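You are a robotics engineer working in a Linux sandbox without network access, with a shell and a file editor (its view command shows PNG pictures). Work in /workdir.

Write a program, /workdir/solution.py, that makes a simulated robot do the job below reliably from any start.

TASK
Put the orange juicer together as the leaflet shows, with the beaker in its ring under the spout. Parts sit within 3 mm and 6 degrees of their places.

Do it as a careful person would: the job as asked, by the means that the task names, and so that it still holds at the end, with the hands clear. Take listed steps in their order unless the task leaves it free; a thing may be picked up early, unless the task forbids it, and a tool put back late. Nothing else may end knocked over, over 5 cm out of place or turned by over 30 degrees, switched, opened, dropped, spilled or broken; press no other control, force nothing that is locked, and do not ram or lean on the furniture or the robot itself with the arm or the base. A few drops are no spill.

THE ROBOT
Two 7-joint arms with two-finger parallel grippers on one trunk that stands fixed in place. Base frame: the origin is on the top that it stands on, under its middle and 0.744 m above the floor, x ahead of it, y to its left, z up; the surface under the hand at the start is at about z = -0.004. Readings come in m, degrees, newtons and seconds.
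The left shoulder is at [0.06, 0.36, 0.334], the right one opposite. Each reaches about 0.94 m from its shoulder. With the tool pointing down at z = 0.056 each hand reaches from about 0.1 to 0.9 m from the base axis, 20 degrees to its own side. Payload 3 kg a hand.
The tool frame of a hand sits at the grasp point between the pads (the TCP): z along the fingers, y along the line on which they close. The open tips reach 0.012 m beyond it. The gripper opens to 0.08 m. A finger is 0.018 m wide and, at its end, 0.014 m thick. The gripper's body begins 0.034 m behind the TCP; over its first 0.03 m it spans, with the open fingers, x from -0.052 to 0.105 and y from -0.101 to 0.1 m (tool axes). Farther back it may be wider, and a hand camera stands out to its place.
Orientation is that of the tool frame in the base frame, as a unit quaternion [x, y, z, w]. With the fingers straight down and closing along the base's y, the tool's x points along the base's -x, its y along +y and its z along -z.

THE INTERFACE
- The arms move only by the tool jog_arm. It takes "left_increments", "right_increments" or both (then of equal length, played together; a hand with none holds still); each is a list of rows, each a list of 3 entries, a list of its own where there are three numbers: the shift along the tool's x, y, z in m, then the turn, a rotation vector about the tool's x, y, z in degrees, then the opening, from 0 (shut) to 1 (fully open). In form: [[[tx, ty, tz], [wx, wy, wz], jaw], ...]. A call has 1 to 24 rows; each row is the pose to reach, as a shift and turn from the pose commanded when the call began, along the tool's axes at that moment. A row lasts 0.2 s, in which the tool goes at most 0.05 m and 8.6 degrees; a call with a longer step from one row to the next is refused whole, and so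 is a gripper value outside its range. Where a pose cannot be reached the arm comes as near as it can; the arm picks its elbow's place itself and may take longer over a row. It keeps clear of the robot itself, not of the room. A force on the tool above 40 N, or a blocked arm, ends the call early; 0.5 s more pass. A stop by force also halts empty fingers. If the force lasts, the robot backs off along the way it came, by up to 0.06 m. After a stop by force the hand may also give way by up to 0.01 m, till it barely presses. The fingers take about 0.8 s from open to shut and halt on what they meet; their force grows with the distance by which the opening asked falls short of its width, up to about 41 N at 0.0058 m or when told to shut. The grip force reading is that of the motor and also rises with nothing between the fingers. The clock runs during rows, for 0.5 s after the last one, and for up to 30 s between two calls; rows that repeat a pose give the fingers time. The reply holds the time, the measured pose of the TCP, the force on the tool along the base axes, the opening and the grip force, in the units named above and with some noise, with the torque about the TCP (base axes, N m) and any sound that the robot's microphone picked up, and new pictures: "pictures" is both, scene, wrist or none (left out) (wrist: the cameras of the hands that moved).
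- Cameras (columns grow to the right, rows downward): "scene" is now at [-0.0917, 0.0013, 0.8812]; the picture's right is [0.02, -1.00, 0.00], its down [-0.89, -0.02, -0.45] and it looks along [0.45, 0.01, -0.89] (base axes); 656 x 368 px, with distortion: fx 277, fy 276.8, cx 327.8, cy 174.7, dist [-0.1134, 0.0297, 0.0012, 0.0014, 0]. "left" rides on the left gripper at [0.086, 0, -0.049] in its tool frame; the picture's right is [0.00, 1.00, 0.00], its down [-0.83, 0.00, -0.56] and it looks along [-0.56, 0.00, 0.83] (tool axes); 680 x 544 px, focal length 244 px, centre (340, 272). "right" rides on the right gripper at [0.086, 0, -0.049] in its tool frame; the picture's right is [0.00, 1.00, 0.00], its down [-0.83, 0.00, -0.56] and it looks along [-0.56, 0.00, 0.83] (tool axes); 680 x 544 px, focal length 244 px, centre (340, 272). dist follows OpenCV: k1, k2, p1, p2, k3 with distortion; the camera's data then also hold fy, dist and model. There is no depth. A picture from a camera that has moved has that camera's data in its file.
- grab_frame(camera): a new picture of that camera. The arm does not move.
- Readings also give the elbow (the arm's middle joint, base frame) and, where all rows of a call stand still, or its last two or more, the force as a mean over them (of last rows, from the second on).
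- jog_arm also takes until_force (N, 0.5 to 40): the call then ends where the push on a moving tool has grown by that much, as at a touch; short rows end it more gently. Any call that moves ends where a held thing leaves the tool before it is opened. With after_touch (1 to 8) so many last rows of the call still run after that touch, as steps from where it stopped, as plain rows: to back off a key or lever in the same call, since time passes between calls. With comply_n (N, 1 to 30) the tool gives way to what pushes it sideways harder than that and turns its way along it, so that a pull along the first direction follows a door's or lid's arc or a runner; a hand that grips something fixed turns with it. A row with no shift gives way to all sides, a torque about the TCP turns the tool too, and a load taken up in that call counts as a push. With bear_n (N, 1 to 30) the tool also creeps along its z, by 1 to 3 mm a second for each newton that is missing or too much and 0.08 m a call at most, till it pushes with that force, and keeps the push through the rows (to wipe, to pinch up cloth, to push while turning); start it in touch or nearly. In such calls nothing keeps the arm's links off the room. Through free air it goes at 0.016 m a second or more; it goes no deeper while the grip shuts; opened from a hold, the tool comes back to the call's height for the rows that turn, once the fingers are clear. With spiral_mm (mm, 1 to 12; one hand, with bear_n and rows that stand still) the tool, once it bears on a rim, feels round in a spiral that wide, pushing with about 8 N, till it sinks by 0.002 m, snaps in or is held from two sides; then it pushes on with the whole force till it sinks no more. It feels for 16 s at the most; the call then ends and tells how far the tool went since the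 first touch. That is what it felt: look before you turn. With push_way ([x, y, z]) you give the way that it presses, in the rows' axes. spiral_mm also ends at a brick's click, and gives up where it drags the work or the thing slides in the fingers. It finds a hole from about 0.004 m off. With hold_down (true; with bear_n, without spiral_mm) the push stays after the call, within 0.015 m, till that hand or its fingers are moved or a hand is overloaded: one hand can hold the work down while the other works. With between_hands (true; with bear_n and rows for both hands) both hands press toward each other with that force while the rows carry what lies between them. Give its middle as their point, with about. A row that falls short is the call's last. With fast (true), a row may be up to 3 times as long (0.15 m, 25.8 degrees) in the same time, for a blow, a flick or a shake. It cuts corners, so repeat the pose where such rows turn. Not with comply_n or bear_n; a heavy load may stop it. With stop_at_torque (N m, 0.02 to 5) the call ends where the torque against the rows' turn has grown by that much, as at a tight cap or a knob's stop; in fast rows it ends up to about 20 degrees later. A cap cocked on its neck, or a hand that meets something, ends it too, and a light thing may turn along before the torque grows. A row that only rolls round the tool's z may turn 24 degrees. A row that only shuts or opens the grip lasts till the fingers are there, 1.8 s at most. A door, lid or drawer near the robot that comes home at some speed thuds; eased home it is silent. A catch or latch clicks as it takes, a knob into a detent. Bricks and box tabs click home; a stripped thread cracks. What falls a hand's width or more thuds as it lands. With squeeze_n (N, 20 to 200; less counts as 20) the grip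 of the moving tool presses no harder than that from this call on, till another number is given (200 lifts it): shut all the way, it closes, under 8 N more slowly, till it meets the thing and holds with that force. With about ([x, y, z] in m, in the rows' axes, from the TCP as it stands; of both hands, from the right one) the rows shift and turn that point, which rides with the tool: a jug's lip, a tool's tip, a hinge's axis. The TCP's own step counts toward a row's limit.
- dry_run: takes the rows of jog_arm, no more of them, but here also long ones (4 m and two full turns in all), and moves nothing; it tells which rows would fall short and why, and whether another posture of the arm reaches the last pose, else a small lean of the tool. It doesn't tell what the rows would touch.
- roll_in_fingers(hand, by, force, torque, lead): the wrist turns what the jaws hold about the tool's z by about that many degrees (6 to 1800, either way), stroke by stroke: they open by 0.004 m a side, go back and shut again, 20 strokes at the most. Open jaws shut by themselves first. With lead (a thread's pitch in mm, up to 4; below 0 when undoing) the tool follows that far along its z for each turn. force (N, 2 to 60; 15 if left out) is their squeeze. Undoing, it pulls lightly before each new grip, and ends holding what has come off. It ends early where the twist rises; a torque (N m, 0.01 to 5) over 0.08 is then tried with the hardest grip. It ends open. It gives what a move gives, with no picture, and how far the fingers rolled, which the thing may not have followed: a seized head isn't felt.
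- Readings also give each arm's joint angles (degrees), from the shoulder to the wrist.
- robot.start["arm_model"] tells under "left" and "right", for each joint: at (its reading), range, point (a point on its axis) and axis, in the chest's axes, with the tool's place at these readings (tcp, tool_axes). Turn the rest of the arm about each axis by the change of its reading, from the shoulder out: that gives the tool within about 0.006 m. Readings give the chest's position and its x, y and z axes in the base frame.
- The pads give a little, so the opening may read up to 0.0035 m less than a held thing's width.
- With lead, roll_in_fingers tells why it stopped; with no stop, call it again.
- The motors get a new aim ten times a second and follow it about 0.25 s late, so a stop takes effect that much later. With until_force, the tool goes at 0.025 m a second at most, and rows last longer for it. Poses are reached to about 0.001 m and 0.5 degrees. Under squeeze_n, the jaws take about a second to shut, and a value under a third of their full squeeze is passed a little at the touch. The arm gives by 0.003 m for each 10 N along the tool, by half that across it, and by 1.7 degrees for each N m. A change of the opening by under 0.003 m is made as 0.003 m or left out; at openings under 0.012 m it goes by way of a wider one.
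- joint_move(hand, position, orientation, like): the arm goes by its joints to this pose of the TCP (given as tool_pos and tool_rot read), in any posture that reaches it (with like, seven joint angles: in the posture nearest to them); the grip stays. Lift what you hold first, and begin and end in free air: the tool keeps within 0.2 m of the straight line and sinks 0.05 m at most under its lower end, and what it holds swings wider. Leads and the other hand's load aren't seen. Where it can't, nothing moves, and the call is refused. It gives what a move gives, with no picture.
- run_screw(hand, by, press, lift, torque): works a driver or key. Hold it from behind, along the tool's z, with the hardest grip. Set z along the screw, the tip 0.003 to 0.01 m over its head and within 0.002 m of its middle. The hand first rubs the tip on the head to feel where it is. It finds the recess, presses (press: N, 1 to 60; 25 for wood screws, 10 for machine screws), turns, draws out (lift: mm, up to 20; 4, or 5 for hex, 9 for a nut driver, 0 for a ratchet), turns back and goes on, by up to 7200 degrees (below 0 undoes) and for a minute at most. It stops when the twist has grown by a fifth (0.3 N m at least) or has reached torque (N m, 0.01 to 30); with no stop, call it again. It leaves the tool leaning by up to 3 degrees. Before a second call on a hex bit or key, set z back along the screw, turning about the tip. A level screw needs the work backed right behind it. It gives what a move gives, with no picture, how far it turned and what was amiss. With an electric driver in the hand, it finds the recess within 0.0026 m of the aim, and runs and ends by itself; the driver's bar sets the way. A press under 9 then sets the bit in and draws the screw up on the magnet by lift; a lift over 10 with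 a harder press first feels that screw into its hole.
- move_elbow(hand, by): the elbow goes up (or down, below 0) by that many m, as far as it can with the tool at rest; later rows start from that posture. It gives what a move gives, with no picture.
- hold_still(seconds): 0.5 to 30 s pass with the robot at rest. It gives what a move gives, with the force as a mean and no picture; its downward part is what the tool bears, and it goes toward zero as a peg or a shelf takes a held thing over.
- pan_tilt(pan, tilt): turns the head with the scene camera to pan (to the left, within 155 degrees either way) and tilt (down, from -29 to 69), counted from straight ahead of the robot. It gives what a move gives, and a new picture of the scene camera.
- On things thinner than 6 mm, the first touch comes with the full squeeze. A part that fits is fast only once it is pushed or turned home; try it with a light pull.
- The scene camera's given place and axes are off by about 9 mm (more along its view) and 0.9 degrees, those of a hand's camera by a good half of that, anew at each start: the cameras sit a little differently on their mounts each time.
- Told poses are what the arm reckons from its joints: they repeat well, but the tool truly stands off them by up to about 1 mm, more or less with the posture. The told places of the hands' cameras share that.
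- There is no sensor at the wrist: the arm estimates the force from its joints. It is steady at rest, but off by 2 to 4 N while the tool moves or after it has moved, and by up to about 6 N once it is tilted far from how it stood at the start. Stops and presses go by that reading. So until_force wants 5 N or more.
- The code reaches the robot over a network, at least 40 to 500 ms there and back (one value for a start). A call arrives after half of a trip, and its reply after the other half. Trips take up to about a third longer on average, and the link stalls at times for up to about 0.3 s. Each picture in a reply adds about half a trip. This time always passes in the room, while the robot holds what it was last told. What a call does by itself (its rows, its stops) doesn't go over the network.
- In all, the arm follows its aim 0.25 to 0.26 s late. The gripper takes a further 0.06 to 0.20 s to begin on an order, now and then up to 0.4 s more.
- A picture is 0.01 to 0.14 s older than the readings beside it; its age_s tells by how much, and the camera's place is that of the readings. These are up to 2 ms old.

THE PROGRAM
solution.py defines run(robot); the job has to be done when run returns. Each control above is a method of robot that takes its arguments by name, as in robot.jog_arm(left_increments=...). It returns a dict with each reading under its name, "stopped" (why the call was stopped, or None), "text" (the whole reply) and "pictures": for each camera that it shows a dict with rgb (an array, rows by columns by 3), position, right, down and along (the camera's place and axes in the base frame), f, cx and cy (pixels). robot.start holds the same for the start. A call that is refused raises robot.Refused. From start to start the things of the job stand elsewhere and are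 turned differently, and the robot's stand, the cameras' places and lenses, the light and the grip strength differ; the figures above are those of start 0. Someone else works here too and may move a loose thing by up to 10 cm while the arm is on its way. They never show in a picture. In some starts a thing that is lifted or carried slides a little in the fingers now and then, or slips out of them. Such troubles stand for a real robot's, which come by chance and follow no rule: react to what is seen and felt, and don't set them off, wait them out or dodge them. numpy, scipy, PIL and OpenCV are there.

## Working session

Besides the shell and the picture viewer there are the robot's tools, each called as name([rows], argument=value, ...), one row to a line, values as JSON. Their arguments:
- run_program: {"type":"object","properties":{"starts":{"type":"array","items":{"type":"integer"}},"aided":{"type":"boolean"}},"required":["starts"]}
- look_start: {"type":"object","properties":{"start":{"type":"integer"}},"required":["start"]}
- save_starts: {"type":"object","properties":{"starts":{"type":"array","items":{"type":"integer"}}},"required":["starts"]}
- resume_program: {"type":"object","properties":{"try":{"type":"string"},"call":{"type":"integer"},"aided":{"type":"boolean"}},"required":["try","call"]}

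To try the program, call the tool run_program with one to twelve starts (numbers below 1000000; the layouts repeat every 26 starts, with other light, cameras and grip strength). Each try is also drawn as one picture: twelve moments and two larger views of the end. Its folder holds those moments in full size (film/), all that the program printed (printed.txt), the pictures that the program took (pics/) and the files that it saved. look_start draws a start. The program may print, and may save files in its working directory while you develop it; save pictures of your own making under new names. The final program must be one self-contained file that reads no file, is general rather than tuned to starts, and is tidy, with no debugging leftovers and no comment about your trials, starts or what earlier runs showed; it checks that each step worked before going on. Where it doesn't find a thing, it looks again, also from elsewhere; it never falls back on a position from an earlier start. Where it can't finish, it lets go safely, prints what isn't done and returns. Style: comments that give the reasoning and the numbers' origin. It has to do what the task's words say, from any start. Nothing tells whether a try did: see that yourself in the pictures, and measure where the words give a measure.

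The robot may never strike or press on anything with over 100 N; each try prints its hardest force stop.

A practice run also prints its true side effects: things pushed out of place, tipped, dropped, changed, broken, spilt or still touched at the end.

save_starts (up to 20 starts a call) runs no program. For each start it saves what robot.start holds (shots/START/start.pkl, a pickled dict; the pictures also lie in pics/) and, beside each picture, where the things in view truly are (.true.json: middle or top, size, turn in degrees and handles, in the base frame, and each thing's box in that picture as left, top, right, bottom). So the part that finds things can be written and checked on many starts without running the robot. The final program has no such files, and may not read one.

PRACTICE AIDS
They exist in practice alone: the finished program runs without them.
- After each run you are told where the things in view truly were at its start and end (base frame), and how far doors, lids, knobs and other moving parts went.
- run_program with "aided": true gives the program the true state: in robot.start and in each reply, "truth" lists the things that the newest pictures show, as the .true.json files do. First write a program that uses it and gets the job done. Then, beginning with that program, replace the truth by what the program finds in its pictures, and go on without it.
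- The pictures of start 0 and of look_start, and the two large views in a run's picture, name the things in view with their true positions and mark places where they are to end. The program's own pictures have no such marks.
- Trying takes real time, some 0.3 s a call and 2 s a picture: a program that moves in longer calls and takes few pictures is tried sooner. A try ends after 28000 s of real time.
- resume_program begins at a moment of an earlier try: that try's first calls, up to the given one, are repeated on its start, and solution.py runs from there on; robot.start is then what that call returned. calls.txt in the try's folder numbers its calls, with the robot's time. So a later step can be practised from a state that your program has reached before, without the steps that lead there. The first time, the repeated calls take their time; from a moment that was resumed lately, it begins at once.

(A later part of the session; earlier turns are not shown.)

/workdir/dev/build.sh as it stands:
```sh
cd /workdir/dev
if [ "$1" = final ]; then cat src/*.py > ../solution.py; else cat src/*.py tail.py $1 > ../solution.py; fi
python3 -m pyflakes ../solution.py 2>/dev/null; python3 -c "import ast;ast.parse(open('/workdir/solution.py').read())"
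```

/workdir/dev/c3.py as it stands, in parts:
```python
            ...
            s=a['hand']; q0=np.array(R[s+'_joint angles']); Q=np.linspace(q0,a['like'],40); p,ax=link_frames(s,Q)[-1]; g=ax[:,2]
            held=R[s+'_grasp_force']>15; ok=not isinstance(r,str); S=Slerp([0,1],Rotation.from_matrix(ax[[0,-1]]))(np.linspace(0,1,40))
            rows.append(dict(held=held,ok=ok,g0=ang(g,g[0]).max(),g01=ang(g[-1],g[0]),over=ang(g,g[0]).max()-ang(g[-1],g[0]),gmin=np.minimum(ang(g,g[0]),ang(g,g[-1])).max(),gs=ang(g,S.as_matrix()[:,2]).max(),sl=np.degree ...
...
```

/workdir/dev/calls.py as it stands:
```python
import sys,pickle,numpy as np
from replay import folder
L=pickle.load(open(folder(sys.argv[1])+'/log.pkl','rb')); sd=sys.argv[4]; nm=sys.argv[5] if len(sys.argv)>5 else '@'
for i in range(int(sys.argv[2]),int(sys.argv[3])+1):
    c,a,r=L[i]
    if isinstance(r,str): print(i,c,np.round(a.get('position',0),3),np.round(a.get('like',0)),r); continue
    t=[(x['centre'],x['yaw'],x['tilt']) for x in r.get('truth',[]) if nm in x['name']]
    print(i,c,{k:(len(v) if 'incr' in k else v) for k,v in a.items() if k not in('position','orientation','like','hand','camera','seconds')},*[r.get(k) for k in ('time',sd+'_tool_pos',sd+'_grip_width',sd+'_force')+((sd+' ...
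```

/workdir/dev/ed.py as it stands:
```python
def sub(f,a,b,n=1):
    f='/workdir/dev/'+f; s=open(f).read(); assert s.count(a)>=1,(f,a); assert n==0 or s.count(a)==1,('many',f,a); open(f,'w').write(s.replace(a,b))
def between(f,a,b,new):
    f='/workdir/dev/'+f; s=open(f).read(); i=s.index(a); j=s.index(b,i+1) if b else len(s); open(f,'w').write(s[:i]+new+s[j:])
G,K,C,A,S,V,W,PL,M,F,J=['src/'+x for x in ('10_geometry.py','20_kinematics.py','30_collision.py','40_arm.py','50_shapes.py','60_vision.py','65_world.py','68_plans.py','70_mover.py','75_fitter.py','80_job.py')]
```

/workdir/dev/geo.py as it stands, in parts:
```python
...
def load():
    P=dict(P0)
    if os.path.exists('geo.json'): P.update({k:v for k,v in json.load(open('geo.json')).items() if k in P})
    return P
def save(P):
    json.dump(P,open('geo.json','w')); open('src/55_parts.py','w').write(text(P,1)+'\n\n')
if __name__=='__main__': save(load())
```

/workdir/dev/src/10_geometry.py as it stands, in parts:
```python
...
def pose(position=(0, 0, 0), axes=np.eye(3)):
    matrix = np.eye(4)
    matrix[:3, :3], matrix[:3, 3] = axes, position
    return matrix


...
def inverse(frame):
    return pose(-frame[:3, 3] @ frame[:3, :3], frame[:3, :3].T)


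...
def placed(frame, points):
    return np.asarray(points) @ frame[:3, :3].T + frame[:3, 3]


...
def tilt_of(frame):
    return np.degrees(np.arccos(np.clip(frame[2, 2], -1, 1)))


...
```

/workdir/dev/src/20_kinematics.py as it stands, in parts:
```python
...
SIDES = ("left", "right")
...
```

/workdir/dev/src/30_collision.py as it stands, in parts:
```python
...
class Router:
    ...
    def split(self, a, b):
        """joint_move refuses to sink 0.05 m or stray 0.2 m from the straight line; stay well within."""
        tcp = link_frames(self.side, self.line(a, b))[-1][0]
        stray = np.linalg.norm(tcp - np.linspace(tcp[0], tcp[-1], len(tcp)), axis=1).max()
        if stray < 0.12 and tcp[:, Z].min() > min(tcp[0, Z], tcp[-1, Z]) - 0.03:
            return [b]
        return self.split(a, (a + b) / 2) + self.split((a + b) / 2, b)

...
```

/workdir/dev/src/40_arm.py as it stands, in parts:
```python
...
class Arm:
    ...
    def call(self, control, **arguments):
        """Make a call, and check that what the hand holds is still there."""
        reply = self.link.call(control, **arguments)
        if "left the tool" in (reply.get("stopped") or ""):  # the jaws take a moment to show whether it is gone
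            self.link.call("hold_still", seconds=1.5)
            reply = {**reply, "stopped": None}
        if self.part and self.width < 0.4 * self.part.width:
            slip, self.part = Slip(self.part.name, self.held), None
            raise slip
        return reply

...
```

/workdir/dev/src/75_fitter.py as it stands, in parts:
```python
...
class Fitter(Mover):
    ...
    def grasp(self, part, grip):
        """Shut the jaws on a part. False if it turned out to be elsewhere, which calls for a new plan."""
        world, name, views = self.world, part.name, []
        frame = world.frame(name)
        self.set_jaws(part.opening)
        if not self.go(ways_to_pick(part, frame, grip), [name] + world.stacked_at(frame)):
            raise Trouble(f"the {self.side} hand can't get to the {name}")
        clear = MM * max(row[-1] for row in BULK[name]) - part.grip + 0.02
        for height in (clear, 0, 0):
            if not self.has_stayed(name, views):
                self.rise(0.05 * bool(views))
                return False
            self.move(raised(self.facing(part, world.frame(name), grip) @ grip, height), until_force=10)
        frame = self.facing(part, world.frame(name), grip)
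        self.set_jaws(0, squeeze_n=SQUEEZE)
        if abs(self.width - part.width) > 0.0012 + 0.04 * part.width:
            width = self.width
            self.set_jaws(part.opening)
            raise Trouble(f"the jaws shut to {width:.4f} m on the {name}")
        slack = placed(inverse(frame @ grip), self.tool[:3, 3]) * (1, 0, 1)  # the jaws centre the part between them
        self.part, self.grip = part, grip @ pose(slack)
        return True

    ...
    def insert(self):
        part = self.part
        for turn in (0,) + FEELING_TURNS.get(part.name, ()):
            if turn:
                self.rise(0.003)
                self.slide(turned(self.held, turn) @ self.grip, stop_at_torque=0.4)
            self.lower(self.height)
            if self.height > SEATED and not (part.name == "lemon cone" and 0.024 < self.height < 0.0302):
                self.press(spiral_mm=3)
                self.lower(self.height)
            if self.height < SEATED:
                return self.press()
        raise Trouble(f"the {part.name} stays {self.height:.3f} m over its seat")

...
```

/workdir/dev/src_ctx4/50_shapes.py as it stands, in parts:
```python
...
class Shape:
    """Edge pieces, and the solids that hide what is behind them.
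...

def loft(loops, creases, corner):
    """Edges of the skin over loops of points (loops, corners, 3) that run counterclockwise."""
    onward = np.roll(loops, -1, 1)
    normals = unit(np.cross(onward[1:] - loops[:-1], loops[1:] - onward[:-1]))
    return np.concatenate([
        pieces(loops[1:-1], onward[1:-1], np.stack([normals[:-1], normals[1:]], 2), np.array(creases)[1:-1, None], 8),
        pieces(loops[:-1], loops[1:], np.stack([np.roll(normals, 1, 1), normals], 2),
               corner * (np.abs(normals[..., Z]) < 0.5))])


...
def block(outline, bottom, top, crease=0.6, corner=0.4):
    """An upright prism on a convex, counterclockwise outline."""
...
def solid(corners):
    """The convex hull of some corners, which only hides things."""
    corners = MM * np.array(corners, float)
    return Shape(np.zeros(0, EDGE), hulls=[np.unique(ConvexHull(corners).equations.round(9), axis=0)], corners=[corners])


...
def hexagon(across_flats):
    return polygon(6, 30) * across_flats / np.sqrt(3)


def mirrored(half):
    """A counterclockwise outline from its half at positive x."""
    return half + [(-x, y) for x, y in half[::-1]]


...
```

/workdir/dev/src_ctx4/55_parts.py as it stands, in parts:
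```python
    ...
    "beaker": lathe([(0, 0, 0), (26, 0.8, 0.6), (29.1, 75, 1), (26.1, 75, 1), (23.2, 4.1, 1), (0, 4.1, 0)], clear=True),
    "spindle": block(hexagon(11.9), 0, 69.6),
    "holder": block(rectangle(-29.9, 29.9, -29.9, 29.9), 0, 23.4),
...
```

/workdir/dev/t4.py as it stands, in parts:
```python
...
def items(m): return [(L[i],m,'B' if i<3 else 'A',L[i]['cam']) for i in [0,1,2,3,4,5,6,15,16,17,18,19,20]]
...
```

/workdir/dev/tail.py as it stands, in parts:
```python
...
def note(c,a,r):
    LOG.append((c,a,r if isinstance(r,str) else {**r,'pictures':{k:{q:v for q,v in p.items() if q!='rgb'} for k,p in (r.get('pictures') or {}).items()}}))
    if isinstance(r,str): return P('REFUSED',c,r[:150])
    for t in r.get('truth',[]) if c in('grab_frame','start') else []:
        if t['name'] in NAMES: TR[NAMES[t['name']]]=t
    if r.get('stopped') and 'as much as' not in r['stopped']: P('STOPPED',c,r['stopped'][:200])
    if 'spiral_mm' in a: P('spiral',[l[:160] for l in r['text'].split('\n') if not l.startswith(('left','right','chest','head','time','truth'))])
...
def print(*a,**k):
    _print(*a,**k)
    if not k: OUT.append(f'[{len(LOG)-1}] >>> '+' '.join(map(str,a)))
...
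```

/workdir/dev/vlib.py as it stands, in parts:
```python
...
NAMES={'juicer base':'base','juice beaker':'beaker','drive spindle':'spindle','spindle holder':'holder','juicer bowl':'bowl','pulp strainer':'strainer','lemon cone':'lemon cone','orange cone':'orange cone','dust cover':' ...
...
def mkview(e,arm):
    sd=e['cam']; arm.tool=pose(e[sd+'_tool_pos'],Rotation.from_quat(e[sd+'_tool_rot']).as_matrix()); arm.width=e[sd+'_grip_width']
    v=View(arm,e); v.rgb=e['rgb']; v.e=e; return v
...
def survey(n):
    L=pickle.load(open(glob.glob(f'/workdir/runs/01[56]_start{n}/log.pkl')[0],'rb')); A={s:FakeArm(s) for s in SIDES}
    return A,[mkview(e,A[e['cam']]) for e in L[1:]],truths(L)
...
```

View /tmp/m.png

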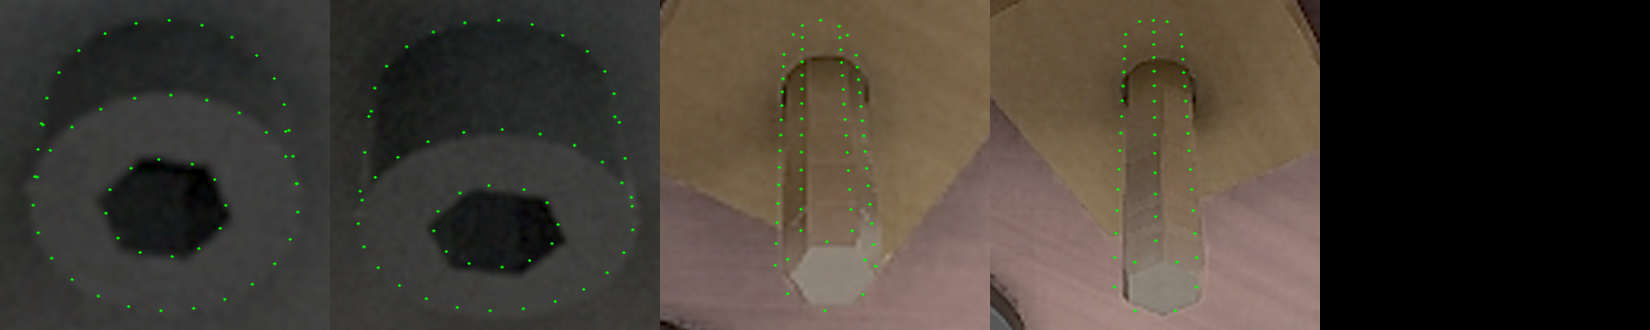

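```bash
cd /workdir/dev; python3 - <<'E'
from ed import *
sub(S,"def loft(loops, creases, corner):","def loft(loops, creases, corner, step=8.0):")
sub(S,"[1:-1, None], 8),","[1:-1, None], step),")
sub(S,"def mirrored(",'''def hex_bar(profile):
    """A convex hexagonal bar; the profile's rows are (width across the flats, z, crease)."""
    loops = np.array([np.c_[hexagon(width), np.full(6, z)] for width, z, _ in profile])
    return Shape(loft(loops, np.array(profile)[:, 2], 0.5, step=2.5)) + solid(loops.reshape(-1, 3))


def mirrored(''')
sub('src/55_parts.py','block(hexagon(11.9), 0, 69.6),','hex_bar([(0, 0, 0), (10.6, 0, 1), (12, 2.5, 0.2), (12, 67.5, 0.2), (10.6, 70, 1), (0, 70, 0)]),')
E
sh build.sh
```

```text
(no output)
```

run_program(starts=[65,66,67,68,69,70,71,72,73,74,76,77], aided=true)

```text
start 65: the program ran to its end; ended at 162 s after 69 calls; force stops 0; side effects: none; picture: runs/025_start65/film.png
truly, at the start (base frame, m): juicer base middle [0.509, -0.035, 0.052], turned -101.0 degrees; juice beaker middle [0.296, -0.017, 0.032], turned -109.0 degrees; drive spindle middle [0.246, 0.141, 0.034], turned -125.0 degrees; juicer bowl middle [0.265, 0.323, 0.017], turned -111.0 degrees; pulp strainer middle [0.229, -0.305, 0.002], turned -162.0 degrees; lemon cone middle [0.386, 0.139, 0.016], turned -20.0 degrees; orange cone middle [0.118, -0.058, 0.021], turned -60.0 degrees; dust cover middle [0.593, -0.247, 0.038], turned 140.0 degrees; leaflet middle [0.564, 0.322, 0.127], turned -90.0 degrees
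truly, at the end (base frame, m): juicer base middle [0.509, -0.035, 0.052], turned -101.0 degrees; juice beaker middle [0.218, -0.032, 0.022], turned -82.0 degrees; drive spindle middle [0.246, 0.141, 0.034], turned -125.0 degrees; juicer bowl middle [0.265, 0.323, 0.017], turned -111.0 degrees; pulp strainer middle [0.229, -0.305, 0.002], turned -162.0 degrees; lemon cone middle [0.386, 0.139, 0.016], turned -20.0 degrees; orange cone middle [0.118, -0.058, 0.021], turned -60.0 degrees; dust cover middle [0.593, -0.247, 0.038], turned 140.0 degrees; spindle holder middle [0.246, 0.141, 0.006], turned -125.0 degrees
Trying again: the beaker slipped out of the fingers.
Not done: the beaker is lost.

start 66: the program ran to its end; ended at 890 s after 547 calls; force stops 0; side effects: none; picture: runs/025_start66/film.png
truly, at the start (base frame, m): juicer base middle [0.383, 0.221, 0.05], turned 175.0 degrees; juice beaker middle [0.299, -0.02, 0.03], turned 120.0 degrees; drive spindle middle [0.256, 0.176, 0.032], turned -99.0 degrees; juicer bowl middle [0.319, 0.493, 0.015], turned -12.0 degrees; pulp strainer middle [0.247, -0.301, 0.0], turned -84.0 degrees; lemon cone middle [0.154, 0.221, 0.014], turned -17.0 degrees; orange cone middle [0.443, -0.097, 0.019], turned -179.0 degrees; dust cover middle [0.509, -0.265, 0.036], turned -119.0 degrees; leaflet middle [0.612, 0.298, 0.125], turned -93.0 degrees; spindle holder middle [0.256, 0.176, 0.004], turned -99.0 degrees
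truly, at the end (base frame, m): juicer base middle [0.383, 0.221, 0.05], turned 175.0 degrees; juice beaker middle [0.391, 0.29, 0.04], turned -152.0 degrees; juicer bowl middle [0.381, 0.196, 0.115], turned 176.0 degrees; pulp strainer middle [0.38, 0.181, 0.122], turned -29.0 degrees; lemon cone middle [0.38, 0.181, 0.152], turned 170.0 degrees; orange cone middle [0.552, -0.129, 0.015], turned -96.0 degrees; dust cover middle [0.509, -0.265, 0.036], turned -119.0 degrees
Trying again: the beaker slipped out of the fingers.
Trying again: the spindle slipped out of the fingers.
Trying again: the spindle stays 0.015 m over its seat.
Trying again: the orange cone slipped out of the fingers.
Trying again: the right hand did not arrive: stopped in row 4 (right hand): the force on the tool changed by as much as was asked; the commanded pose now lies on the row's line, as far along as the tool got.
Trying again: the left hand did not arrive: out of reach.
Trying again: the right hand did not arrive: out of reach.
Not done: the orange cone did not go in.

start 67: the program ran to its end; ended at 890 s after 524 calls; force stops 0; side effects: none; picture: runs/025_start67/film.png
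truly, at the start (base frame, m): juicer base middle [0.338, 0.073, 0.049], turned 93.0 degrees; juice beaker middle [0.101, -0.073, 0.028], turned 50.0 degrees; drive spindle middle [0.152, 0.106, 0.031], turned -89.0 degrees; juicer bowl middle [0.331, 0.406, 0.013], turned 39.0 degrees; pulp strainer middle [0.142, -0.224, -0.001], turned 96.0 degrees; lemon cone middle [0.421, 0.212, 0.012], turned 144.0 degrees; orange cone middle [0.213, -0.097, 0.018], turned -129.0 degrees; dust cover middle [0.456, -0.224, 0.035], turned 23.0 degrees; leaflet middle [0.615, 0.305, 0.123], turned -96.0 degrees
truly, at the end (base frame, m): juicer base middle [0.338, 0.073, 0.049], turned 93.0 degrees; juice beaker middle [0.407, 0.076, 0.038], turned 68.0 degrees; juicer bowl middle [0.314, 0.072, 0.113], turned 91.0 degrees; pulp strainer middle [0.298, 0.071, 0.121], turned 68.0 degrees; orange cone middle [0.298, 0.071, 0.159], turned -139.0 degrees; dust cover middle [0.299, 0.071, 0.173], turned -83.0 degrees
Trying again: the spindle slipped out of the fingers.
Trying again: the strainer stays 0.007 m over its seat.
Trying again: the lemon cone slipped out of the fingers.
Trying again: the lemon cone slipped out of the fingers.
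Trying again: the lemon cone slipped out of the fingers.
Trying again: the lemon cone slipped out of the fingers.
Trying again: the cover slipped out of the fingers.
The juicer is put together.

start 68: the program ran to its end; ended at 728 s after 439 calls; force stops 1, the hardest at 40 N; side effects: none; picture: runs/025_start68/film.png
truly, at the start (base frame, m): juicer base middle [0.3, 0.039, 0.052], turned 94.0 degrees; juice beaker middle [0.437, -0.127, 0.031], turned -109.0 degrees; drive spindle middle [0.253, 0.166, 0.034], turned -79.0 degrees; juicer bowl middle [0.277, 0.353, 0.016], turned -168.0 degrees; pulp strainer middle [0.165, -0.16, 0.002], turned 8.0 degrees; lemon cone middle [0.36, 0.204, 0.015], turned 3.0 degrees; orange cone middle [0.334, -0.124, 0.021], turned 59.0 degrees; dust cover middle [0.417, -0.405, 0.038], turned 28.0 degrees; leaflet middle [0.551, 0.298, 0.126], turned -90.0 degrees; spindle holder middle [0.253, 0.166, 0.006], turned -79.0 degrees
truly, at the end (base frame, m): juicer base middle [0.3, 0.039, 0.052], turned 94.0 degrees; juice beaker middle [0.369, 0.044, 0.041], turned -87.0 degrees; juicer bowl middle [0.275, 0.039, 0.116], turned 94.0 degrees; pulp strainer middle [0.26, 0.037, 0.124], turned -68.0 degrees; lemon cone middle [0.26, 0.037, 0.153], turned -152.0 degrees; orange cone middle [0.483, -0.026, 0.016], turned -164.0 degrees; dust cover middle [0.417, -0.405, 0.038], turned 28.0 degrees; leaflet middle [0.551, 0.298, 0.126], turned -90.0 degrees
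Trying again: the orange cone slipped out of the fingers.
Trying again: the orange cone slipped out of the fingers.
Trying again: the right hand did not arrive: out of reach.
Trying again: the left hand did not arrive: out of reach.
Not done: the orange cone did not go in.

start 69: the program ran to its end; ended at 556 s after 290 calls; force stops 0; side effects: none; picture: runs/025_start69/film.png
truly, at the start (base frame, m): juicer base middle [0.39, -0.01, 0.053], turned -92.0 degrees; juice beaker middle [0.163, 0.045, 0.033], turned -131.0 degrees; drive spindle middle [0.2, 0.17, 0.035], turned -86.0 degrees; juicer bowl middle [0.412, 0.293, 0.018], turned -2.0 degrees; pulp strainer middle [0.19, -0.19, 0.003], turned -43.0 degrees; lemon cone middle [0.18, 0.254, 0.017], turned -15.0 degrees; orange cone middle [0.417, 0.141, 0.022], turned 145.0 degrees; dust cover middle [0.49, -0.204, 0.039], turned 83.0 degrees; leaflet middle [0.613, 0.29, 0.128], turned -92.0 degrees
truly, at the end (base frame, m): juicer base middle [0.39, -0.01, 0.053], turned -92.0 degrees; juice beaker middle [0.321, -0.007, 0.043], turned 20.0 degrees; juicer bowl middle [0.415, -0.013, 0.118], turned -92.0 degrees; pulp strainer middle [0.431, -0.013, 0.125], turned 20.0 degrees; orange cone middle [0.431, -0.014, 0.163], turned 179.0 degrees; dust cover middle [0.431, -0.013, 0.177], turned 88.0 degrees
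The juicer is put together.

start 70: the program ran to its end; ended at 502 s after 303 calls; force stops 1, the hardest at 40 N; side effects: none; picture: runs/025_start70/film.png
truly, at the start (base frame, m): juicer base middle [0.267, 0.121, 0.053], turned 82.0 degrees; juice beaker middle [0.443, -0.043, 0.033], turned -143.0 degrees; drive spindle middle [0.249, 0.277, 0.035], turned -105.0 degrees; juicer bowl middle [0.38, 0.521, 0.018], turned 116.0 degrees; pulp strainer middle [0.189, -0.141, 0.003], turned 11.0 degrees; lemon cone middle [0.464, 0.168, 0.017], turned -174.0 degrees; orange cone middle [0.529, 0.081, 0.022], turned -96.0 degrees; dust cover middle [0.498, -0.252, 0.039], turned 62.0 degrees; leaflet middle [0.638, 0.416, 0.128], turned -91.0 degrees; spindle holder middle [0.249, 0.277, 0.007], turned -105.0 degrees
truly, at the end (base frame, m): juicer base middle [0.267, 0.119, 0.053], turned 81.0 degrees; juice beaker middle [0.335, 0.109, 0.043], turned -129.0 degrees; drive spindle middle [0.227, 0.125, 0.13], turned 139.0 degrees; juicer bowl middle [0.242, 0.123, 0.118], turned 80.0 degrees; pulp strainer middle [0.227, 0.126, 0.125], turned -5.0 degrees; lemon cone middle [0.228, 0.126, 0.155], turned -161.0 degrees; orange cone middle [0.193, 0.403, 0.018], turned -107.0 degrees; dust cover middle [0.498, -0.252, 0.039], turned 62.0 degrees; spindle holder middle [0.249, 0.276, 0.007], turned -105.0 degrees
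Trying again: the spindle slipped out of the fingers.
Trying again: the strainer stays 0.005 m over its seat.
Trying again: the orange cone slipped out of the fingers.
Not done: the orange cone is lost.

start 71: the program ran to its end; ended at 525 s after 313 calls; force stops 0; side effects: none; picture: runs/025_start71/film.png
truly, at the start (base frame, m): juicer base middle [0.368, 0.148, 0.057], turned 81.0 degrees; juice beaker middle [0.343, 0.006, 0.037], turned -167.0 degrees; drive spindle middle [0.35, 0.27, 0.039], turned -97.0 degrees; juicer bowl middle [0.303, 0.443, 0.022], turned 73.0 degrees; pulp strainer middle [0.053, -0.148, 0.007], turned -88.0 degrees; lemon cone middle [0.185, 0.031, 0.021], turned 69.0 degrees; orange cone middle [0.201, 0.282, 0.026], turned -128.0 degrees; dust cover middle [0.364, -0.205, 0.043], turned -139.0 degrees; leaflet middle [0.573, 0.454, 0.132], turned -106.0 degrees; spindle holder middle [0.35, 0.27, 0.011], turned -97.0 degrees
truly, at the end (base frame, m): juicer base middle [0.368, 0.148, 0.057], turned 81.0 degrees; juice beaker middle [0.437, 0.137, 0.047], turned 50.0 degrees; juicer bowl middle [0.345, 0.151, 0.122], turned 81.0 degrees; pulp strainer middle [0.33, 0.154, 0.129], turned -164.0 degrees; orange cone middle [0.33, 0.154, 0.167], turned -142.0 degrees; dust cover middle [0.33, 0.153, 0.181], turned 108.0 degrees
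The juicer is put together.

start 72: the program ran to its end; ended at 161 s after 77 calls; force stops 0; side effects: none; picture: runs/025_start72/film.png
truly, at the start (base frame, m): juicer base middle [0.307, 0.092, 0.051], turned 88.0 degrees; juice beaker middle [0.392, 0.287, 0.03], turned 111.0 degrees; drive spindle middle [0.263, 0.218, 0.033], turned -94.0 degrees; juicer bowl middle [0.356, 0.439, 0.015], turned 75.0 degrees; pulp strainer middle [0.148, -0.187, 0.001], turned -42.0 degrees; lemon cone middle [0.172, 0.234, 0.014], turned 17.0 degrees; orange cone middle [0.251, -0.045, 0.02], turned -82.0 degrees; dust cover middle [0.416, -0.271, 0.037], turned -70.0 degrees; leaflet middle [0.59, 0.38, 0.125], turned -94.0 degrees
truly, at the end (base frame, m): juicer base middle [0.307, 0.092, 0.051], turned 88.0 degrees; juice beaker middle [0.516, 0.07, 0.02], turned -87.0 degrees; drive spindle middle [0.263, 0.218, 0.033], turned -94.0 degrees; juicer bowl middle [0.356, 0.439, 0.015], turned 75.0 degrees; pulp strainer middle [0.148, -0.187, 0.001], turned -42.0 degrees; lemon cone middle [0.172, 0.234, 0.014], turned 17.0 degrees; orange cone middle [0.251, -0.045, 0.02], turned -82.0 degrees; dust cover middle [0.416, -0.271, 0.037], turned -70.0 degrees; spindle holder middle [0.263, 0.218, 0.005], turned -94.0 degrees; leaflet middle [0.59, 0.38, 0.125], turned -94.0 degrees
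Trying again: the beaker slipped out of the fingers.
Not done: the beaker is lost.

start 73: the program ran to its end; ended at 624 s after 311 calls; force stops 0; side effects: none; picture: runs/025_start73/film.png
truly, at the start (base frame, m): juicer base middle [0.227, 0.063, 0.058], turned 84.0 degrees; juice beaker middle [0.244, -0.123, 0.037], turned -15.0 degrees; drive spindle middle [0.263, 0.241, 0.04], turned -91.0 degrees; juicer bowl middle [0.272, 0.395, 0.022], turned -164.0 degrees; pulp strainer middle [0.092, -0.186, 0.008], turned 129.0 degrees; lemon cone middle [0.346, 0.207, 0.021], turned 109.0 degrees; orange cone middle [0.468, 0.027, 0.027], turned -48.0 degrees; dust cover middle [0.409, -0.276, 0.044], turned 23.0 degrees; leaflet middle [0.528, 0.303, 0.133], turned -98.0 degrees; spindle holder middle [0.263, 0.241, 0.012], turned -91.0 degrees
truly, at the end (base frame, m): juicer base middle [0.228, 0.063, 0.058], turned 84.0 degrees; juice beaker middle [0.296, 0.055, 0.047], turned -131.0 degrees; drive spindle middle [0.188, 0.068, 0.135], turned 20.0 degrees; juicer bowl middle [0.203, 0.066, 0.122], turned 84.0 degrees; pulp strainer middle [0.187, 0.068, 0.13], turned -3.0 degrees; lemon cone middle [0.188, 0.068, 0.159], turned -43.0 degrees; orange cone middle [0.187, 0.068, 0.168], turned 47.0 degrees; dust cover middle [0.188, 0.069, 0.182], turned 145.0 degrees; cooling block middle [0.061, -0.73, 0.01], turned -96.0 degrees; drip grid middle [0.049, -0.855, 0.01], turned -96.0 degrees
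The juicer is put together.

start 74: the program ran to its end; ended at 485 s after 309 calls; force stops 0; side effects: none; picture: runs/025_start74/film.png
truly, at the start (base frame, m): juicer base middle [0.309, 0.003, 0.057], turned -92.0 degrees; juice beaker middle [0.083, 0.073, 0.036], turned -4.0 degrees; drive spindle middle [0.215, 0.16, 0.039], turned -113.0 degrees; juicer bowl middle [0.24, 0.41, 0.021], turned 9.0 degrees; pulp strainer middle [0.26, -0.313, 0.007], turned 5.0 degrees; lemon cone middle [0.371, 0.18, 0.02], turned -54.0 degrees; orange cone middle [0.19, -0.171, 0.026], turned -49.0 degrees; dust cover middle [0.573, -0.276, 0.043], turned -132.0 degrees; leaflet middle [0.58, 0.305, 0.131], turned -86.0 degrees
truly, at the end (base frame, m): juicer base middle [0.309, 0.003, 0.057], turned -92.0 degrees; juice beaker middle [0.24, 0.006, 0.046], turned 164.0 degrees; juicer bowl middle [0.335, 0.001, 0.121], turned -92.0 degrees; pulp strainer middle [0.35, 0.001, 0.129], turned 27.0 degrees; orange cone middle [0.35, 0.0, 0.167], turned -16.0 degrees; dust cover middle [0.35, 0.001, 0.181], turned -156.0 degrees
The juicer is put together.

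start 76: the program ran to its end; ended at 502 s after 297 calls; force stops 0; side effects: none; picture: runs/025_start76/film.png
truly, at the start (base frame, m): juicer base middle [0.339, -0.016, 0.053], turned -92.0 degrees; juice beaker middle [0.463, -0.17, 0.032], turned 78.0 degrees; drive spindle middle [0.239, 0.133, 0.035], turned -86.0 degrees; juicer bowl middle [0.368, 0.366, 0.017], turned -164.0 degrees; pulp strainer middle [0.235, -0.205, 0.003], turned -175.0 degrees; lemon cone middle [0.137, 0.251, 0.016], turned -13.0 degrees; orange cone middle [0.404, 0.122, 0.022], turned -177.0 degrees; dust cover middle [0.501, -0.327, 0.039], turned 55.0 degrees; leaflet middle [0.601, 0.206, 0.127], turned -92.0 degrees
truly, at the end (base frame, m): juicer base middle [0.339, -0.016, 0.053], turned -92.0 degrees; juice beaker middle [0.27, -0.014, 0.042], turned -81.0 degrees; juicer bowl middle [0.364, -0.017, 0.117], turned -92.0 degrees; pulp strainer middle [0.38, -0.018, 0.125], turned -153.0 degrees; orange cone middle [0.38, -0.018, 0.163], turned -57.0 degrees; dust cover middle [0.38, -0.017, 0.177], turned 63.0 degrees
Trying again: the right hand did not arrive: out of reach.
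The juicer is put together.

start 77: the program ran to its end; ended at 600 s after 353 calls; force stops 1, the hardest at 89 N; side effects: none; picture: runs/025_start77/film.png
truly, at the start (base frame, m): juicer base middle [0.21, 0.095, 0.05], turned 91.0 degrees; juice beaker middle [0.339, -0.147, 0.029], turned 57.0 degrees; drive spindle middle [0.343, 0.258, 0.032], turned -101.0 degrees; juicer bowl middle [0.309, 0.438, 0.014], turned -63.0 degrees; pulp strainer middle [0.304, -0.297, 0.0], turned 18.0 degrees; lemon cone middle [0.152, 0.254, 0.013], turned -53.0 degrees; orange cone middle [0.461, -0.088, 0.019], turned -149.0 degrees; dust cover middle [0.491, -0.328, 0.036], turned -176.0 degrees; leaflet middle [0.627, 0.369, 0.125], turned -95.0 degrees; spindle holder middle [0.343, 0.258, 0.004], turned -101.0 degrees
truly, at the end (base frame, m): juicer base middle [0.295, 0.046, 0.05], turned 92.0 degrees; juice beaker middle [0.364, 0.048, 0.039], turned -52.0 degrees; drive spindle middle [0.255, 0.045, 0.127], turned 29.0 degrees; juicer bowl middle [0.27, 0.046, 0.114], turned 91.0 degrees; pulp strainer middle [0.256, 0.045, 0.122], turned 64.0 degrees; lemon cone middle [0.255, 0.045, 0.151], turned 27.0 degrees; orange cone middle [0.254, 0.046, 0.16], turned -118.0 degrees; dust cover middle [0.255, 0.046, 0.174], turned -127.0 degrees
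Trying again: the strainer stays 0.005 m over its seat.
Trying again: the orange cone slipped out of the fingers.
The juicer is put together.
```

```bash
cd /workdir/dev; cat > events.py <<'E'
# true slides in the hand, slips, and things moved by someone else
from vlib import *
np.set_printoptions(precision=0)
for d in sorted(sum((glob.glob(f'/workdir/runs/{a}*') for a in sys.argv[1:]),[])):
    L=pickle.load(open(d+'/log.pkl','rb')); R={}; last={}; hold=None; n0=d.split('start')[1]; fell={}
    tr=lambda r:{NAMES[t['name']]:t for t in ([] if isinstance(r,str) else r.get('truth',[])) if t['name'] in NAMES}
    for i,(c,a,r) in enumerate(L):
        if isinstance(r,str): continue
        R.update(r); T=tr(r)
        tools={s:pose(R[s+'_tool_pos'],Rotation.from_quat(R[s+'_tool_rot']).as_matrix()) for s in SIDES}
        s=[s for s in SIDES if R[s+'_grasp_force']>15 and R[s+'_grip_width']>0.002]
        st=r.get('stopped') or ''; how=c[:3]+''.join('+'+k[:3] for k in a if k in('spiral_mm','bear_n','until_force'))
        if st and 'as much as' not in st and 'left the tool' not in st and 'spiral_mm' not in a: print(n0,i,'STOP',how,hold and hold[0],st[:130])
        if 'left the tool' in st and hold:
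            end=[tr(x[2])[hold[0]] for x in L[i:i+14] if hold[0] in tr(x[2])]
            print(n0,i,'SLIP',how,hold[0],f"{R['time']-hold[2]:.0f}s F{hold[4]:.0f} w{R[hold[3]+'_grip_width']*1000:.0f} at",placed(tools[hold[3]],hold[1])*1000,'->',*[(np.array(e['centre'])*1000).__str__()+str(e['tilt']) for e in end[:1]+end[-1:]]); fell[hold[0]]=i; hold=None; continue
        if s and T:
            n=hold[0] if hold else min(T,key=lambda n:np.linalg.norm(T[n]['centre']-tools[s[0]][:3,3]))
            if n in T:
                p=placed(inverse(tools[s[0]]),T[n]['centre'])
                if hold and np.linalg.norm(p-hold[1])>0.0022: print(n0,i,'slide',n,how,(p-hold[1])*1000,'tilt',T[n]['tilt'],round(180-tilt_of(tools[s[0]])),'w',R[s[0]+'_grip_width'])
                hold=(n,p,hold[2] if hold else R['time'],s[0],R[s[0]+'_grasp_force']); last.pop(n,None); T.pop(n)
        elif not s: hold=None
        for n,t in T.items():
            if n in last and np.linalg.norm(np.subtract(t['centre'],last[n][0]['centre']))>0.004:
                if i>fell.get(n,-99)+14: print(n0,last[n][1],i,'MOVED',n,np.array(last[n][0]['centre'])*1000,np.array(t['centre'])*1000,t['tilt'])
                fell[n]=i
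            last[n]=(t,i)
E
python3 events.py 025
```

```text
65 54 SLIP jog beaker 2s F27 w0 at [295. -18. 102.] -> [218. -32.  22.]88 [218. -32.  22.]88
66 50 SLIP jog beaker 1s F30 w1 at [298. -20.  99.] -> [293. -25.  30.]0 [293. -25.  30.]0
66 82 slide beaker joi [1. 1. 1.] tilt 8 9 w 0.0559
66 112 SLIP jog spindle 1s F30 w0 at [256. 176. 100.] -> [256. 178.  32.]0 [256. 177.  32.]0
66 326 SLIP jog orange cone 2s F30 w25 at [442. -97.  89.] -> [ 527. -142.   16.]118 [ 555. -124.   15.]119
66 391 392 MOVED orange cone [ 555. -129.   15.] [ 554. -124.   15.] 119
67 57 58 MOVED beaker [101. -73.  28.] [174. -24.  28.] 0
67 116 SLIP jog spindle 1s F30 w0 at [152. 105.  99.] -> [153. 106.  31.]1 [152. 106.  31.]0
67 224 slide strainer joi [ 1. -0.  2.] tilt 8 27 w 0.0302
67 265 SLIP jog lemon cone 1s F30 w1 at [420. 212.  79.] -> [421. 210.  12.]0 [421. 210.  12.]0
67 294 SLIP jog lemon cone 2s F30 w0 at [421. 210.  82.] -> [426. 206.  12.]0 [426. 206.  12.]0
67 323 SLIP jog lemon cone 2s F30 w26 at [426. 206.  82.] -> [423. 240.  13.]2 [424. 238.  12.]0
67 352 SLIP jog lemon cone 1s F30 w5 at [423. 238.  80.] -> [434. 240.  12.]0 [434. 240.  12.]0
67 469 SLIP jog cover 2s F30 w0 at [ 456. -225.  105.] -> [ 391. -215.   39.]5 [ 384. -214.   35.]0
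68 235 SLIP joi orange cone 5s F44 w12 at [ 363. -128.  120.] -> [ 375. -147.   21.]0 [ 375. -147.   21.]0
68 251 252 MOVED orange cone [ 375. -147.   21.] [ 454. -135.   21.] 0
68 270 SLIP jog orange cone 2s F44 w5 at [ 461. -134.   91.] -> [531. -23.  22.]96 [526. -18.  17.]119
68 318 319 MOVED orange cone [526. -18.  16.] [518. -16.  17.] 119
68 338 339 MOVED orange cone [518. -17.  16.] [492. -20.  17.] 119
68 423 STOP jog+unt None stopped in row 4 (right hand): the force on the tool passed its limit at 40 N (the readings are from after the stop); the commande
70 62 STOP jog+unt beaker stopped in row 2 (right hand): the force on the tool passed its limit at 40 N (the readings are from after the stop); the commande
70 83 SLIP jog spindle 1s F30 w0 at [248. 276. 104.] -> [249. 277.  35.]0 [249. 277.  35.]0
70 208 slide strainer joi [-2.  0.  3.] tilt 35 36 w 0.0304
70 218 slide strainer jog+unt [-1.  1.  5.] tilt 0 2 w 0.0302
70 286 SLIP joi orange cone 5s F30 w0 at [306. 156. 239.] -> [313. 374.  21.]108 [193. 403.  18.]119
72 37 38 MOVED beaker [392. 287.  30.] [387. 240.  30.] 0
72 59 60 MOVED beaker [408. 158. 192.] [504. 105.  24.] 86
73 49 50 MOVED beaker [ 244. -123.   37.] [ 197. -175.   37.] 0
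77 204 slide strainer jog+unt [-0. -0.  4.] tilt 0 0 w 0.03
77 217 STOP jog+bea strainer stopped in row 7 (right hand): the force on the tool passed its limit at 89 N (the readings are from after the stop); the commande
77 269 SLIP jog orange cone 2s F39 w16 at [461. -88.  89.] -> [ 464. -102.   19.]0 [ 464. -102.   19.]0
```

```bash
cd /workdir/dev; cat > s2.py <<'E'
from vlib import *
np.set_printoptions(precision=0)
for d in sorted(sum((glob.glob(f'/workdir/runs/{a}*') for a in sys.argv[1:]),[])):
    L=pickle.load(open(d+'/log.pkl','rb')); out=[]
    for i,(c,a,r) in enumerate(L):
        if 'squeeze_n' in a:
            sd=list(a)[0].split('_')[0]; n=min(r['truth'],key=lambda t:np.linalg.norm(np.subtract(t['centre'],r[sd+'_tool_pos']))); e='ok'
            for k in range(i+1,len(L)):
                c2,a2,r2=L[k]
                if isinstance(r2,str) or c2 in('grab_frame','dry_run'): continue
                if c2=='jog_arm' and list(a2.values())[0][0][2]>0: e=f"{r2['time']-r['time']:.0f}s"; break
                if 'left the' in (r2['stopped'] or '') or r2[sd+'_grip_width']<0.002: e=f"SLIP+{k-i}:{r2['time']-r['time']:.1f}s:{(r2['stopped'] or '')[11:16]}"; break
            out.append(f"{NAMES[n['name']][:3]} {e}")
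    print(d[-2:],', '.join(out))
E
python3 s2.py 018 019 025; python3 calls.py 025_start77 196 222 right strainer | grep -v "grab_fr" | cut -c1-200; python3 - <<'E'
import pickle
L=pickle.load(open('/workdir/runs/025_start67/log.pkl','rb'))
for i in (264,265,266): print([l[:250] for l in L[i][2]['text'].split('\n') if not l.startswith(('chest','head','truth','left_j','right_j','left_e','right_e')) and 'tool_rot' not in l])
E
```

```text
t0 bea 21s, spi 23s, spi 20s, bow 22s, str 20s, lem 20s, ora 19s, cov 22s
53 bea SLIP+9:13.0s:row 4
54 bea SLIP+4:7.1s:ght h
55 bea 25s
56 bea 24s, spi 19s, bow 23s, str 19s, str 22s, lem 1s
57 bea 23s, spi 36s, bow 23s, str 20s, lem 43s, ora 22s, cov 24s
58 bea 22s, spi 18s, bow 27s, bow 25s, str 18s, str 18s, str 24s, lem 38s, ora 20s, cov 23s
59 bea 23s, spi 19s, bow ok
60 bea 17s, bea 15s, bea 15s, bea 15s, bea 16s, bea 15s, bea 15s, bea 15s
61 bea 27s, spi 13s, spi 23s, bow 34s, str ok
62 bea 22s, spi 20s, bow 24s
63 bea 22s
64 bea 26s, spi 48s, bow 23s, str 24s, str 22s, lem 51s, ora 23s, cov 23s
65 bea SLIP+1:1.9s:row 5
66 bea SLIP+1:1.3s:row 4, bea 23s, spi SLIP+1:1.2s:row 4, spi 105s, bow 25s, str 22s, lem 36s, ora SLIP+1:1.6s:row 5
67 bea 26s, spi SLIP+1:1.4s:row 4, spi 33s, bow 29s, str 58s, lem SLIP+1:1.4s:row 4, lem SLIP+1:1.5s:row 5, lem SLIP+1:1.8s:row 5, lem SLIP+1:1.4s:row 4, lem 45s, ora 20s, cov SLIP+1:1.6s:row 5, cov 26s
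68 bea 25s, spi 21s, bow 28s, str 23s, lem 33s, ora SLIP+4:5.0s:ght h, ora SLIP+1:1.6s:row 5
69 bea 29s, spi 24s, bow 26s, str 27s, lem 30s, ora 28s, cov 27s
70 bea 22s, spi SLIP+1:1.3s:row 4, spi 19s, bow 77s, str 45s, lem 18s, ora SLIP+4:4.7s:ght h
71 bea 25s, spi 20s, bow 28s, str 31s, lem 30s, ora 19s, cov 25s
72 bea SLIP+5:5.6s:ght h
73 bea 30s, spi 23s, bow 27s, str 28s, lem 37s, ora 25s, cov 33s
74 bea 25s, spi 18s, bow 32s, str 22s, lem 37s, ora 22s, cov 24s
76 bea 28s, spi 19s, bow 23s, str 23s, lem 24s, ora 26s, cov 25s
77 bas 7s, bea 26s, spi 21s, bow 27s, str 44s, lem 25s, ora SLIP+1:1.6s:row 5, ora 22s, cov 23s
196 joint_move {} 363.4 [0.2541, 0.0448, 0.2114] 0.0302 [-0.4, -1.7, -0.4] ([0.255, 0.045, 0.201], 60.0, 0)  
197 dry_run {'right_increments': 3} ([0.255, 0.045, 0.201], 60.0, 0)  every row is in reach
198 hold_still {} 364.8 [0.2544, 0.0447, 0.2116] 0.0302 [-0.4, -1.8, -0.4] ([0.255, 0.045, 0.201], 60.0, 0)  
200 jog_arm {'right_increments': 2, 'until_force': 10} 367.1 [0.2537, 0.0447, 0.1921] 0.0302 [-0.7, 0.4, 0.2] ([0.254, 0.045, 0.182], 60.0, 0)  
201 hold_still {} 368.3 [0.2537, 0.0447, 0.1923] 0.0302 [-0.7, 0.3, 0.2] ([0.254, 0.045, 0.182], 60.0, 0)  
203 jog_arm {'right_increments': 2, 'until_force': 10} 370.3 [0.2543, 0.0454, 0.1825] 0.0302 [-0.8, -0.1, -0.6] ([0.255, 0.045, 0.172], 60.0, 0)  
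204 jog_arm {'right_increments': 7, 'until_force': 7} 373.2 [0.2542, 0.0459, 0.1369] 0.03 [-1.7, -0.5, -0.3] ([0.255, 0.046, 0.122], 61.0, 0) stopped in row 6 (right hand): the force on the tool chang
205 jog_arm {'right_increments': 10, 'bear_n': 12, 'push_way': [-0.005708616774381758, 0.0027154393407017186, 0.9999800188422319], 'spiral_mm': 3} 379.6 [0.2551, 0.043, 0.1371] 0.03 [-1.0, 3.6, 0.9] (
206 jog_arm {'right_increments': 3, 'until_force': 7} 380.8 [0.2551, 0.0431, 0.1366] 0.03 [-1.6, 2.2, 1.7] ([0.256, 0.043, 0.122], 61.0, 1) stopped in row 2 (right hand): the force on the tool changed
207 jog_arm {'right_increments': 5} 382.4 [0.2553, 0.042, 0.2118] 0.03 [-0.9, -0.2, 0.1] ([0.256, 0.042, 0.197], 61.0, 0)  
208 joint_move {} 383.6 [0.2535, 0.045, 0.2116] 0.03 [-0.8, -0.1, -0.5] ([0.254, 0.045, 0.197], 66.0, 1)  
209 dry_run {'right_increments': 3} ([0.254, 0.045, 0.197], 66.0, 1)  every row is in reach
210 hold_still {} 385.0 [0.2537, 0.045, 0.2116] 0.03 [-1.0, -0.3, -0.5] ([0.254, 0.045, 0.197], 66.0, 0)  
212 jog_arm {'right_increments': 2, 'until_force': 10} 387.2 [0.2542, 0.0434, 0.1961] 0.03 [-1.3, 0.1, 0.3] ([0.255, 0.043, 0.181], 66.0, 0)  
213 hold_still {} 388.4 [0.2542, 0.0434, 0.1962] 0.03 [-1.3, 0.1, 0.2] ([0.255, 0.043, 0.182], 66.0, 0)  
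215 jog_arm {'right_increments': 2, 'until_force': 10} 390.4 [0.255, 0.0446, 0.1862] 0.03 [-0.2, -0.1, -1.1] ([0.256, 0.044, 0.172], 66.0, 0)  
216 jog_arm {'right_increments': 7, 'until_force': 7} 393.5 [0.255, 0.0451, 0.1361] 0.03 [-2.3, 0.4, -0.2] ([0.256, 0.045, 0.122], 66.0, 0) stopped in row 6 (right hand): the force on the tool changed
217 jog_arm {'right_increments': 10, 'bear_n': 12, 'push_way': [-0.007521429071523588, 0.006591252337944208, 0.9999499904981947]} 395.7 [0.2552, 0.0457, 0.136] 0.0302 [-0.4, 1.3, 2.8] ([0.256, 0.046, 
218 jog_arm {'right_increments': 2} 397.3 [0.2551, 0.0456, 0.1373] 0.0553 [-0.7, -0.1, -0.1] ([0.256, 0.045, 0.122], 63.0, 0)  
219 jog_arm {'right_increments': 5} 399.0 [0.2549, 0.0454, 0.2076] 0.0553 [-0.7, -0.1, 0.0] ([0.256, 0.045, 0.122], 63.0, 0)  
220 hold_still {} 400.2 [0.2548, 0.0454, 0.2074] 0.0553 [-0.7, 0.0, 0.0] ([0.256, 0.045, 0.122], 63.0, 0)  
222 jog_arm {'right_increments': 2} 404.6 [0.2549, 0.0454, 0.2074] 0.0602 [-0.8, 0.0, 0.0] ([0.256, 0.045, 0.122], 63.0, 0)  
['time: 486.1', 'left_tool_pos: [0.4213, 0.2109, 0.0085]', 'left_force: [0.6, 1.2, 1.7]', 'left_mean force: [0.88, 0.5, 1.5]', 'left_wrist_torque: [-0.11, 0.26, 0.06]', 'left_grip_width: 0.0406', 'left_grasp_force: 29.6', 'right_tool_pos: [-0.2553, -0.735, 0.3051]', 'right_force: [-0.6, 0.7, -1.8]', 'right_mean force: [-0.49, 0.77, -1.68]', 'right_wrist_torque: [0.03, -0.12, 0.04]', 'right_grip_width: 0.04', 'right_grasp_force: 0.1', "left joints allow a turn about the tool's z of: [130.0, -300.0]"]
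['time: 487.5', 'left_tool_pos: [0.4204, 0.2121, 0.076]', 'left_force: [1.6, 0.3, -1.5]', 'left_wrist_torque: [0.06, 0.05, -0.09]', 'left_grip_width: 0.0009', 'left_grasp_force: 0.1', 'right_tool_pos: [-0.2552, -0.7349, 0.3051]', 'right_force: [-0.6, 0.8, -1.7]', 'right_wrist_torque: [0.04, -0.14, 0.03]', 'right_grip_width: 0.04', 'right_grasp_force: 0.1', "left joints allow a turn about the tool's z of: [130.0, -290.0]", 'stopped in row 4 (left hand): the held thing left the tool; the commanded pose is now the measured one']
['time: 489.7', 'left_tool_pos: [0.4203, 0.2122, 0.0756]', 'left_force: [1.6, 0.2, -1.2]', 'left_mean force: [1.69, 0.25, -1.17]', 'left_wrist_torque: [0.06, 0.06, -0.13]', 'left_grip_width: 0.0', 'left_grasp_force: 23.4', 'right_tool_pos: [-0.2552, -0.735, 0.3051]', 'right_force: [-0.6, 0.8, -1.7]', 'right_mean force: [-0.57, 0.79, -1.73]', 'right_wrist_torque: [0.03, -0.13, 0.04]', 'right_grip_width: 0.04', 'right_grasp_force: 0.1']
```

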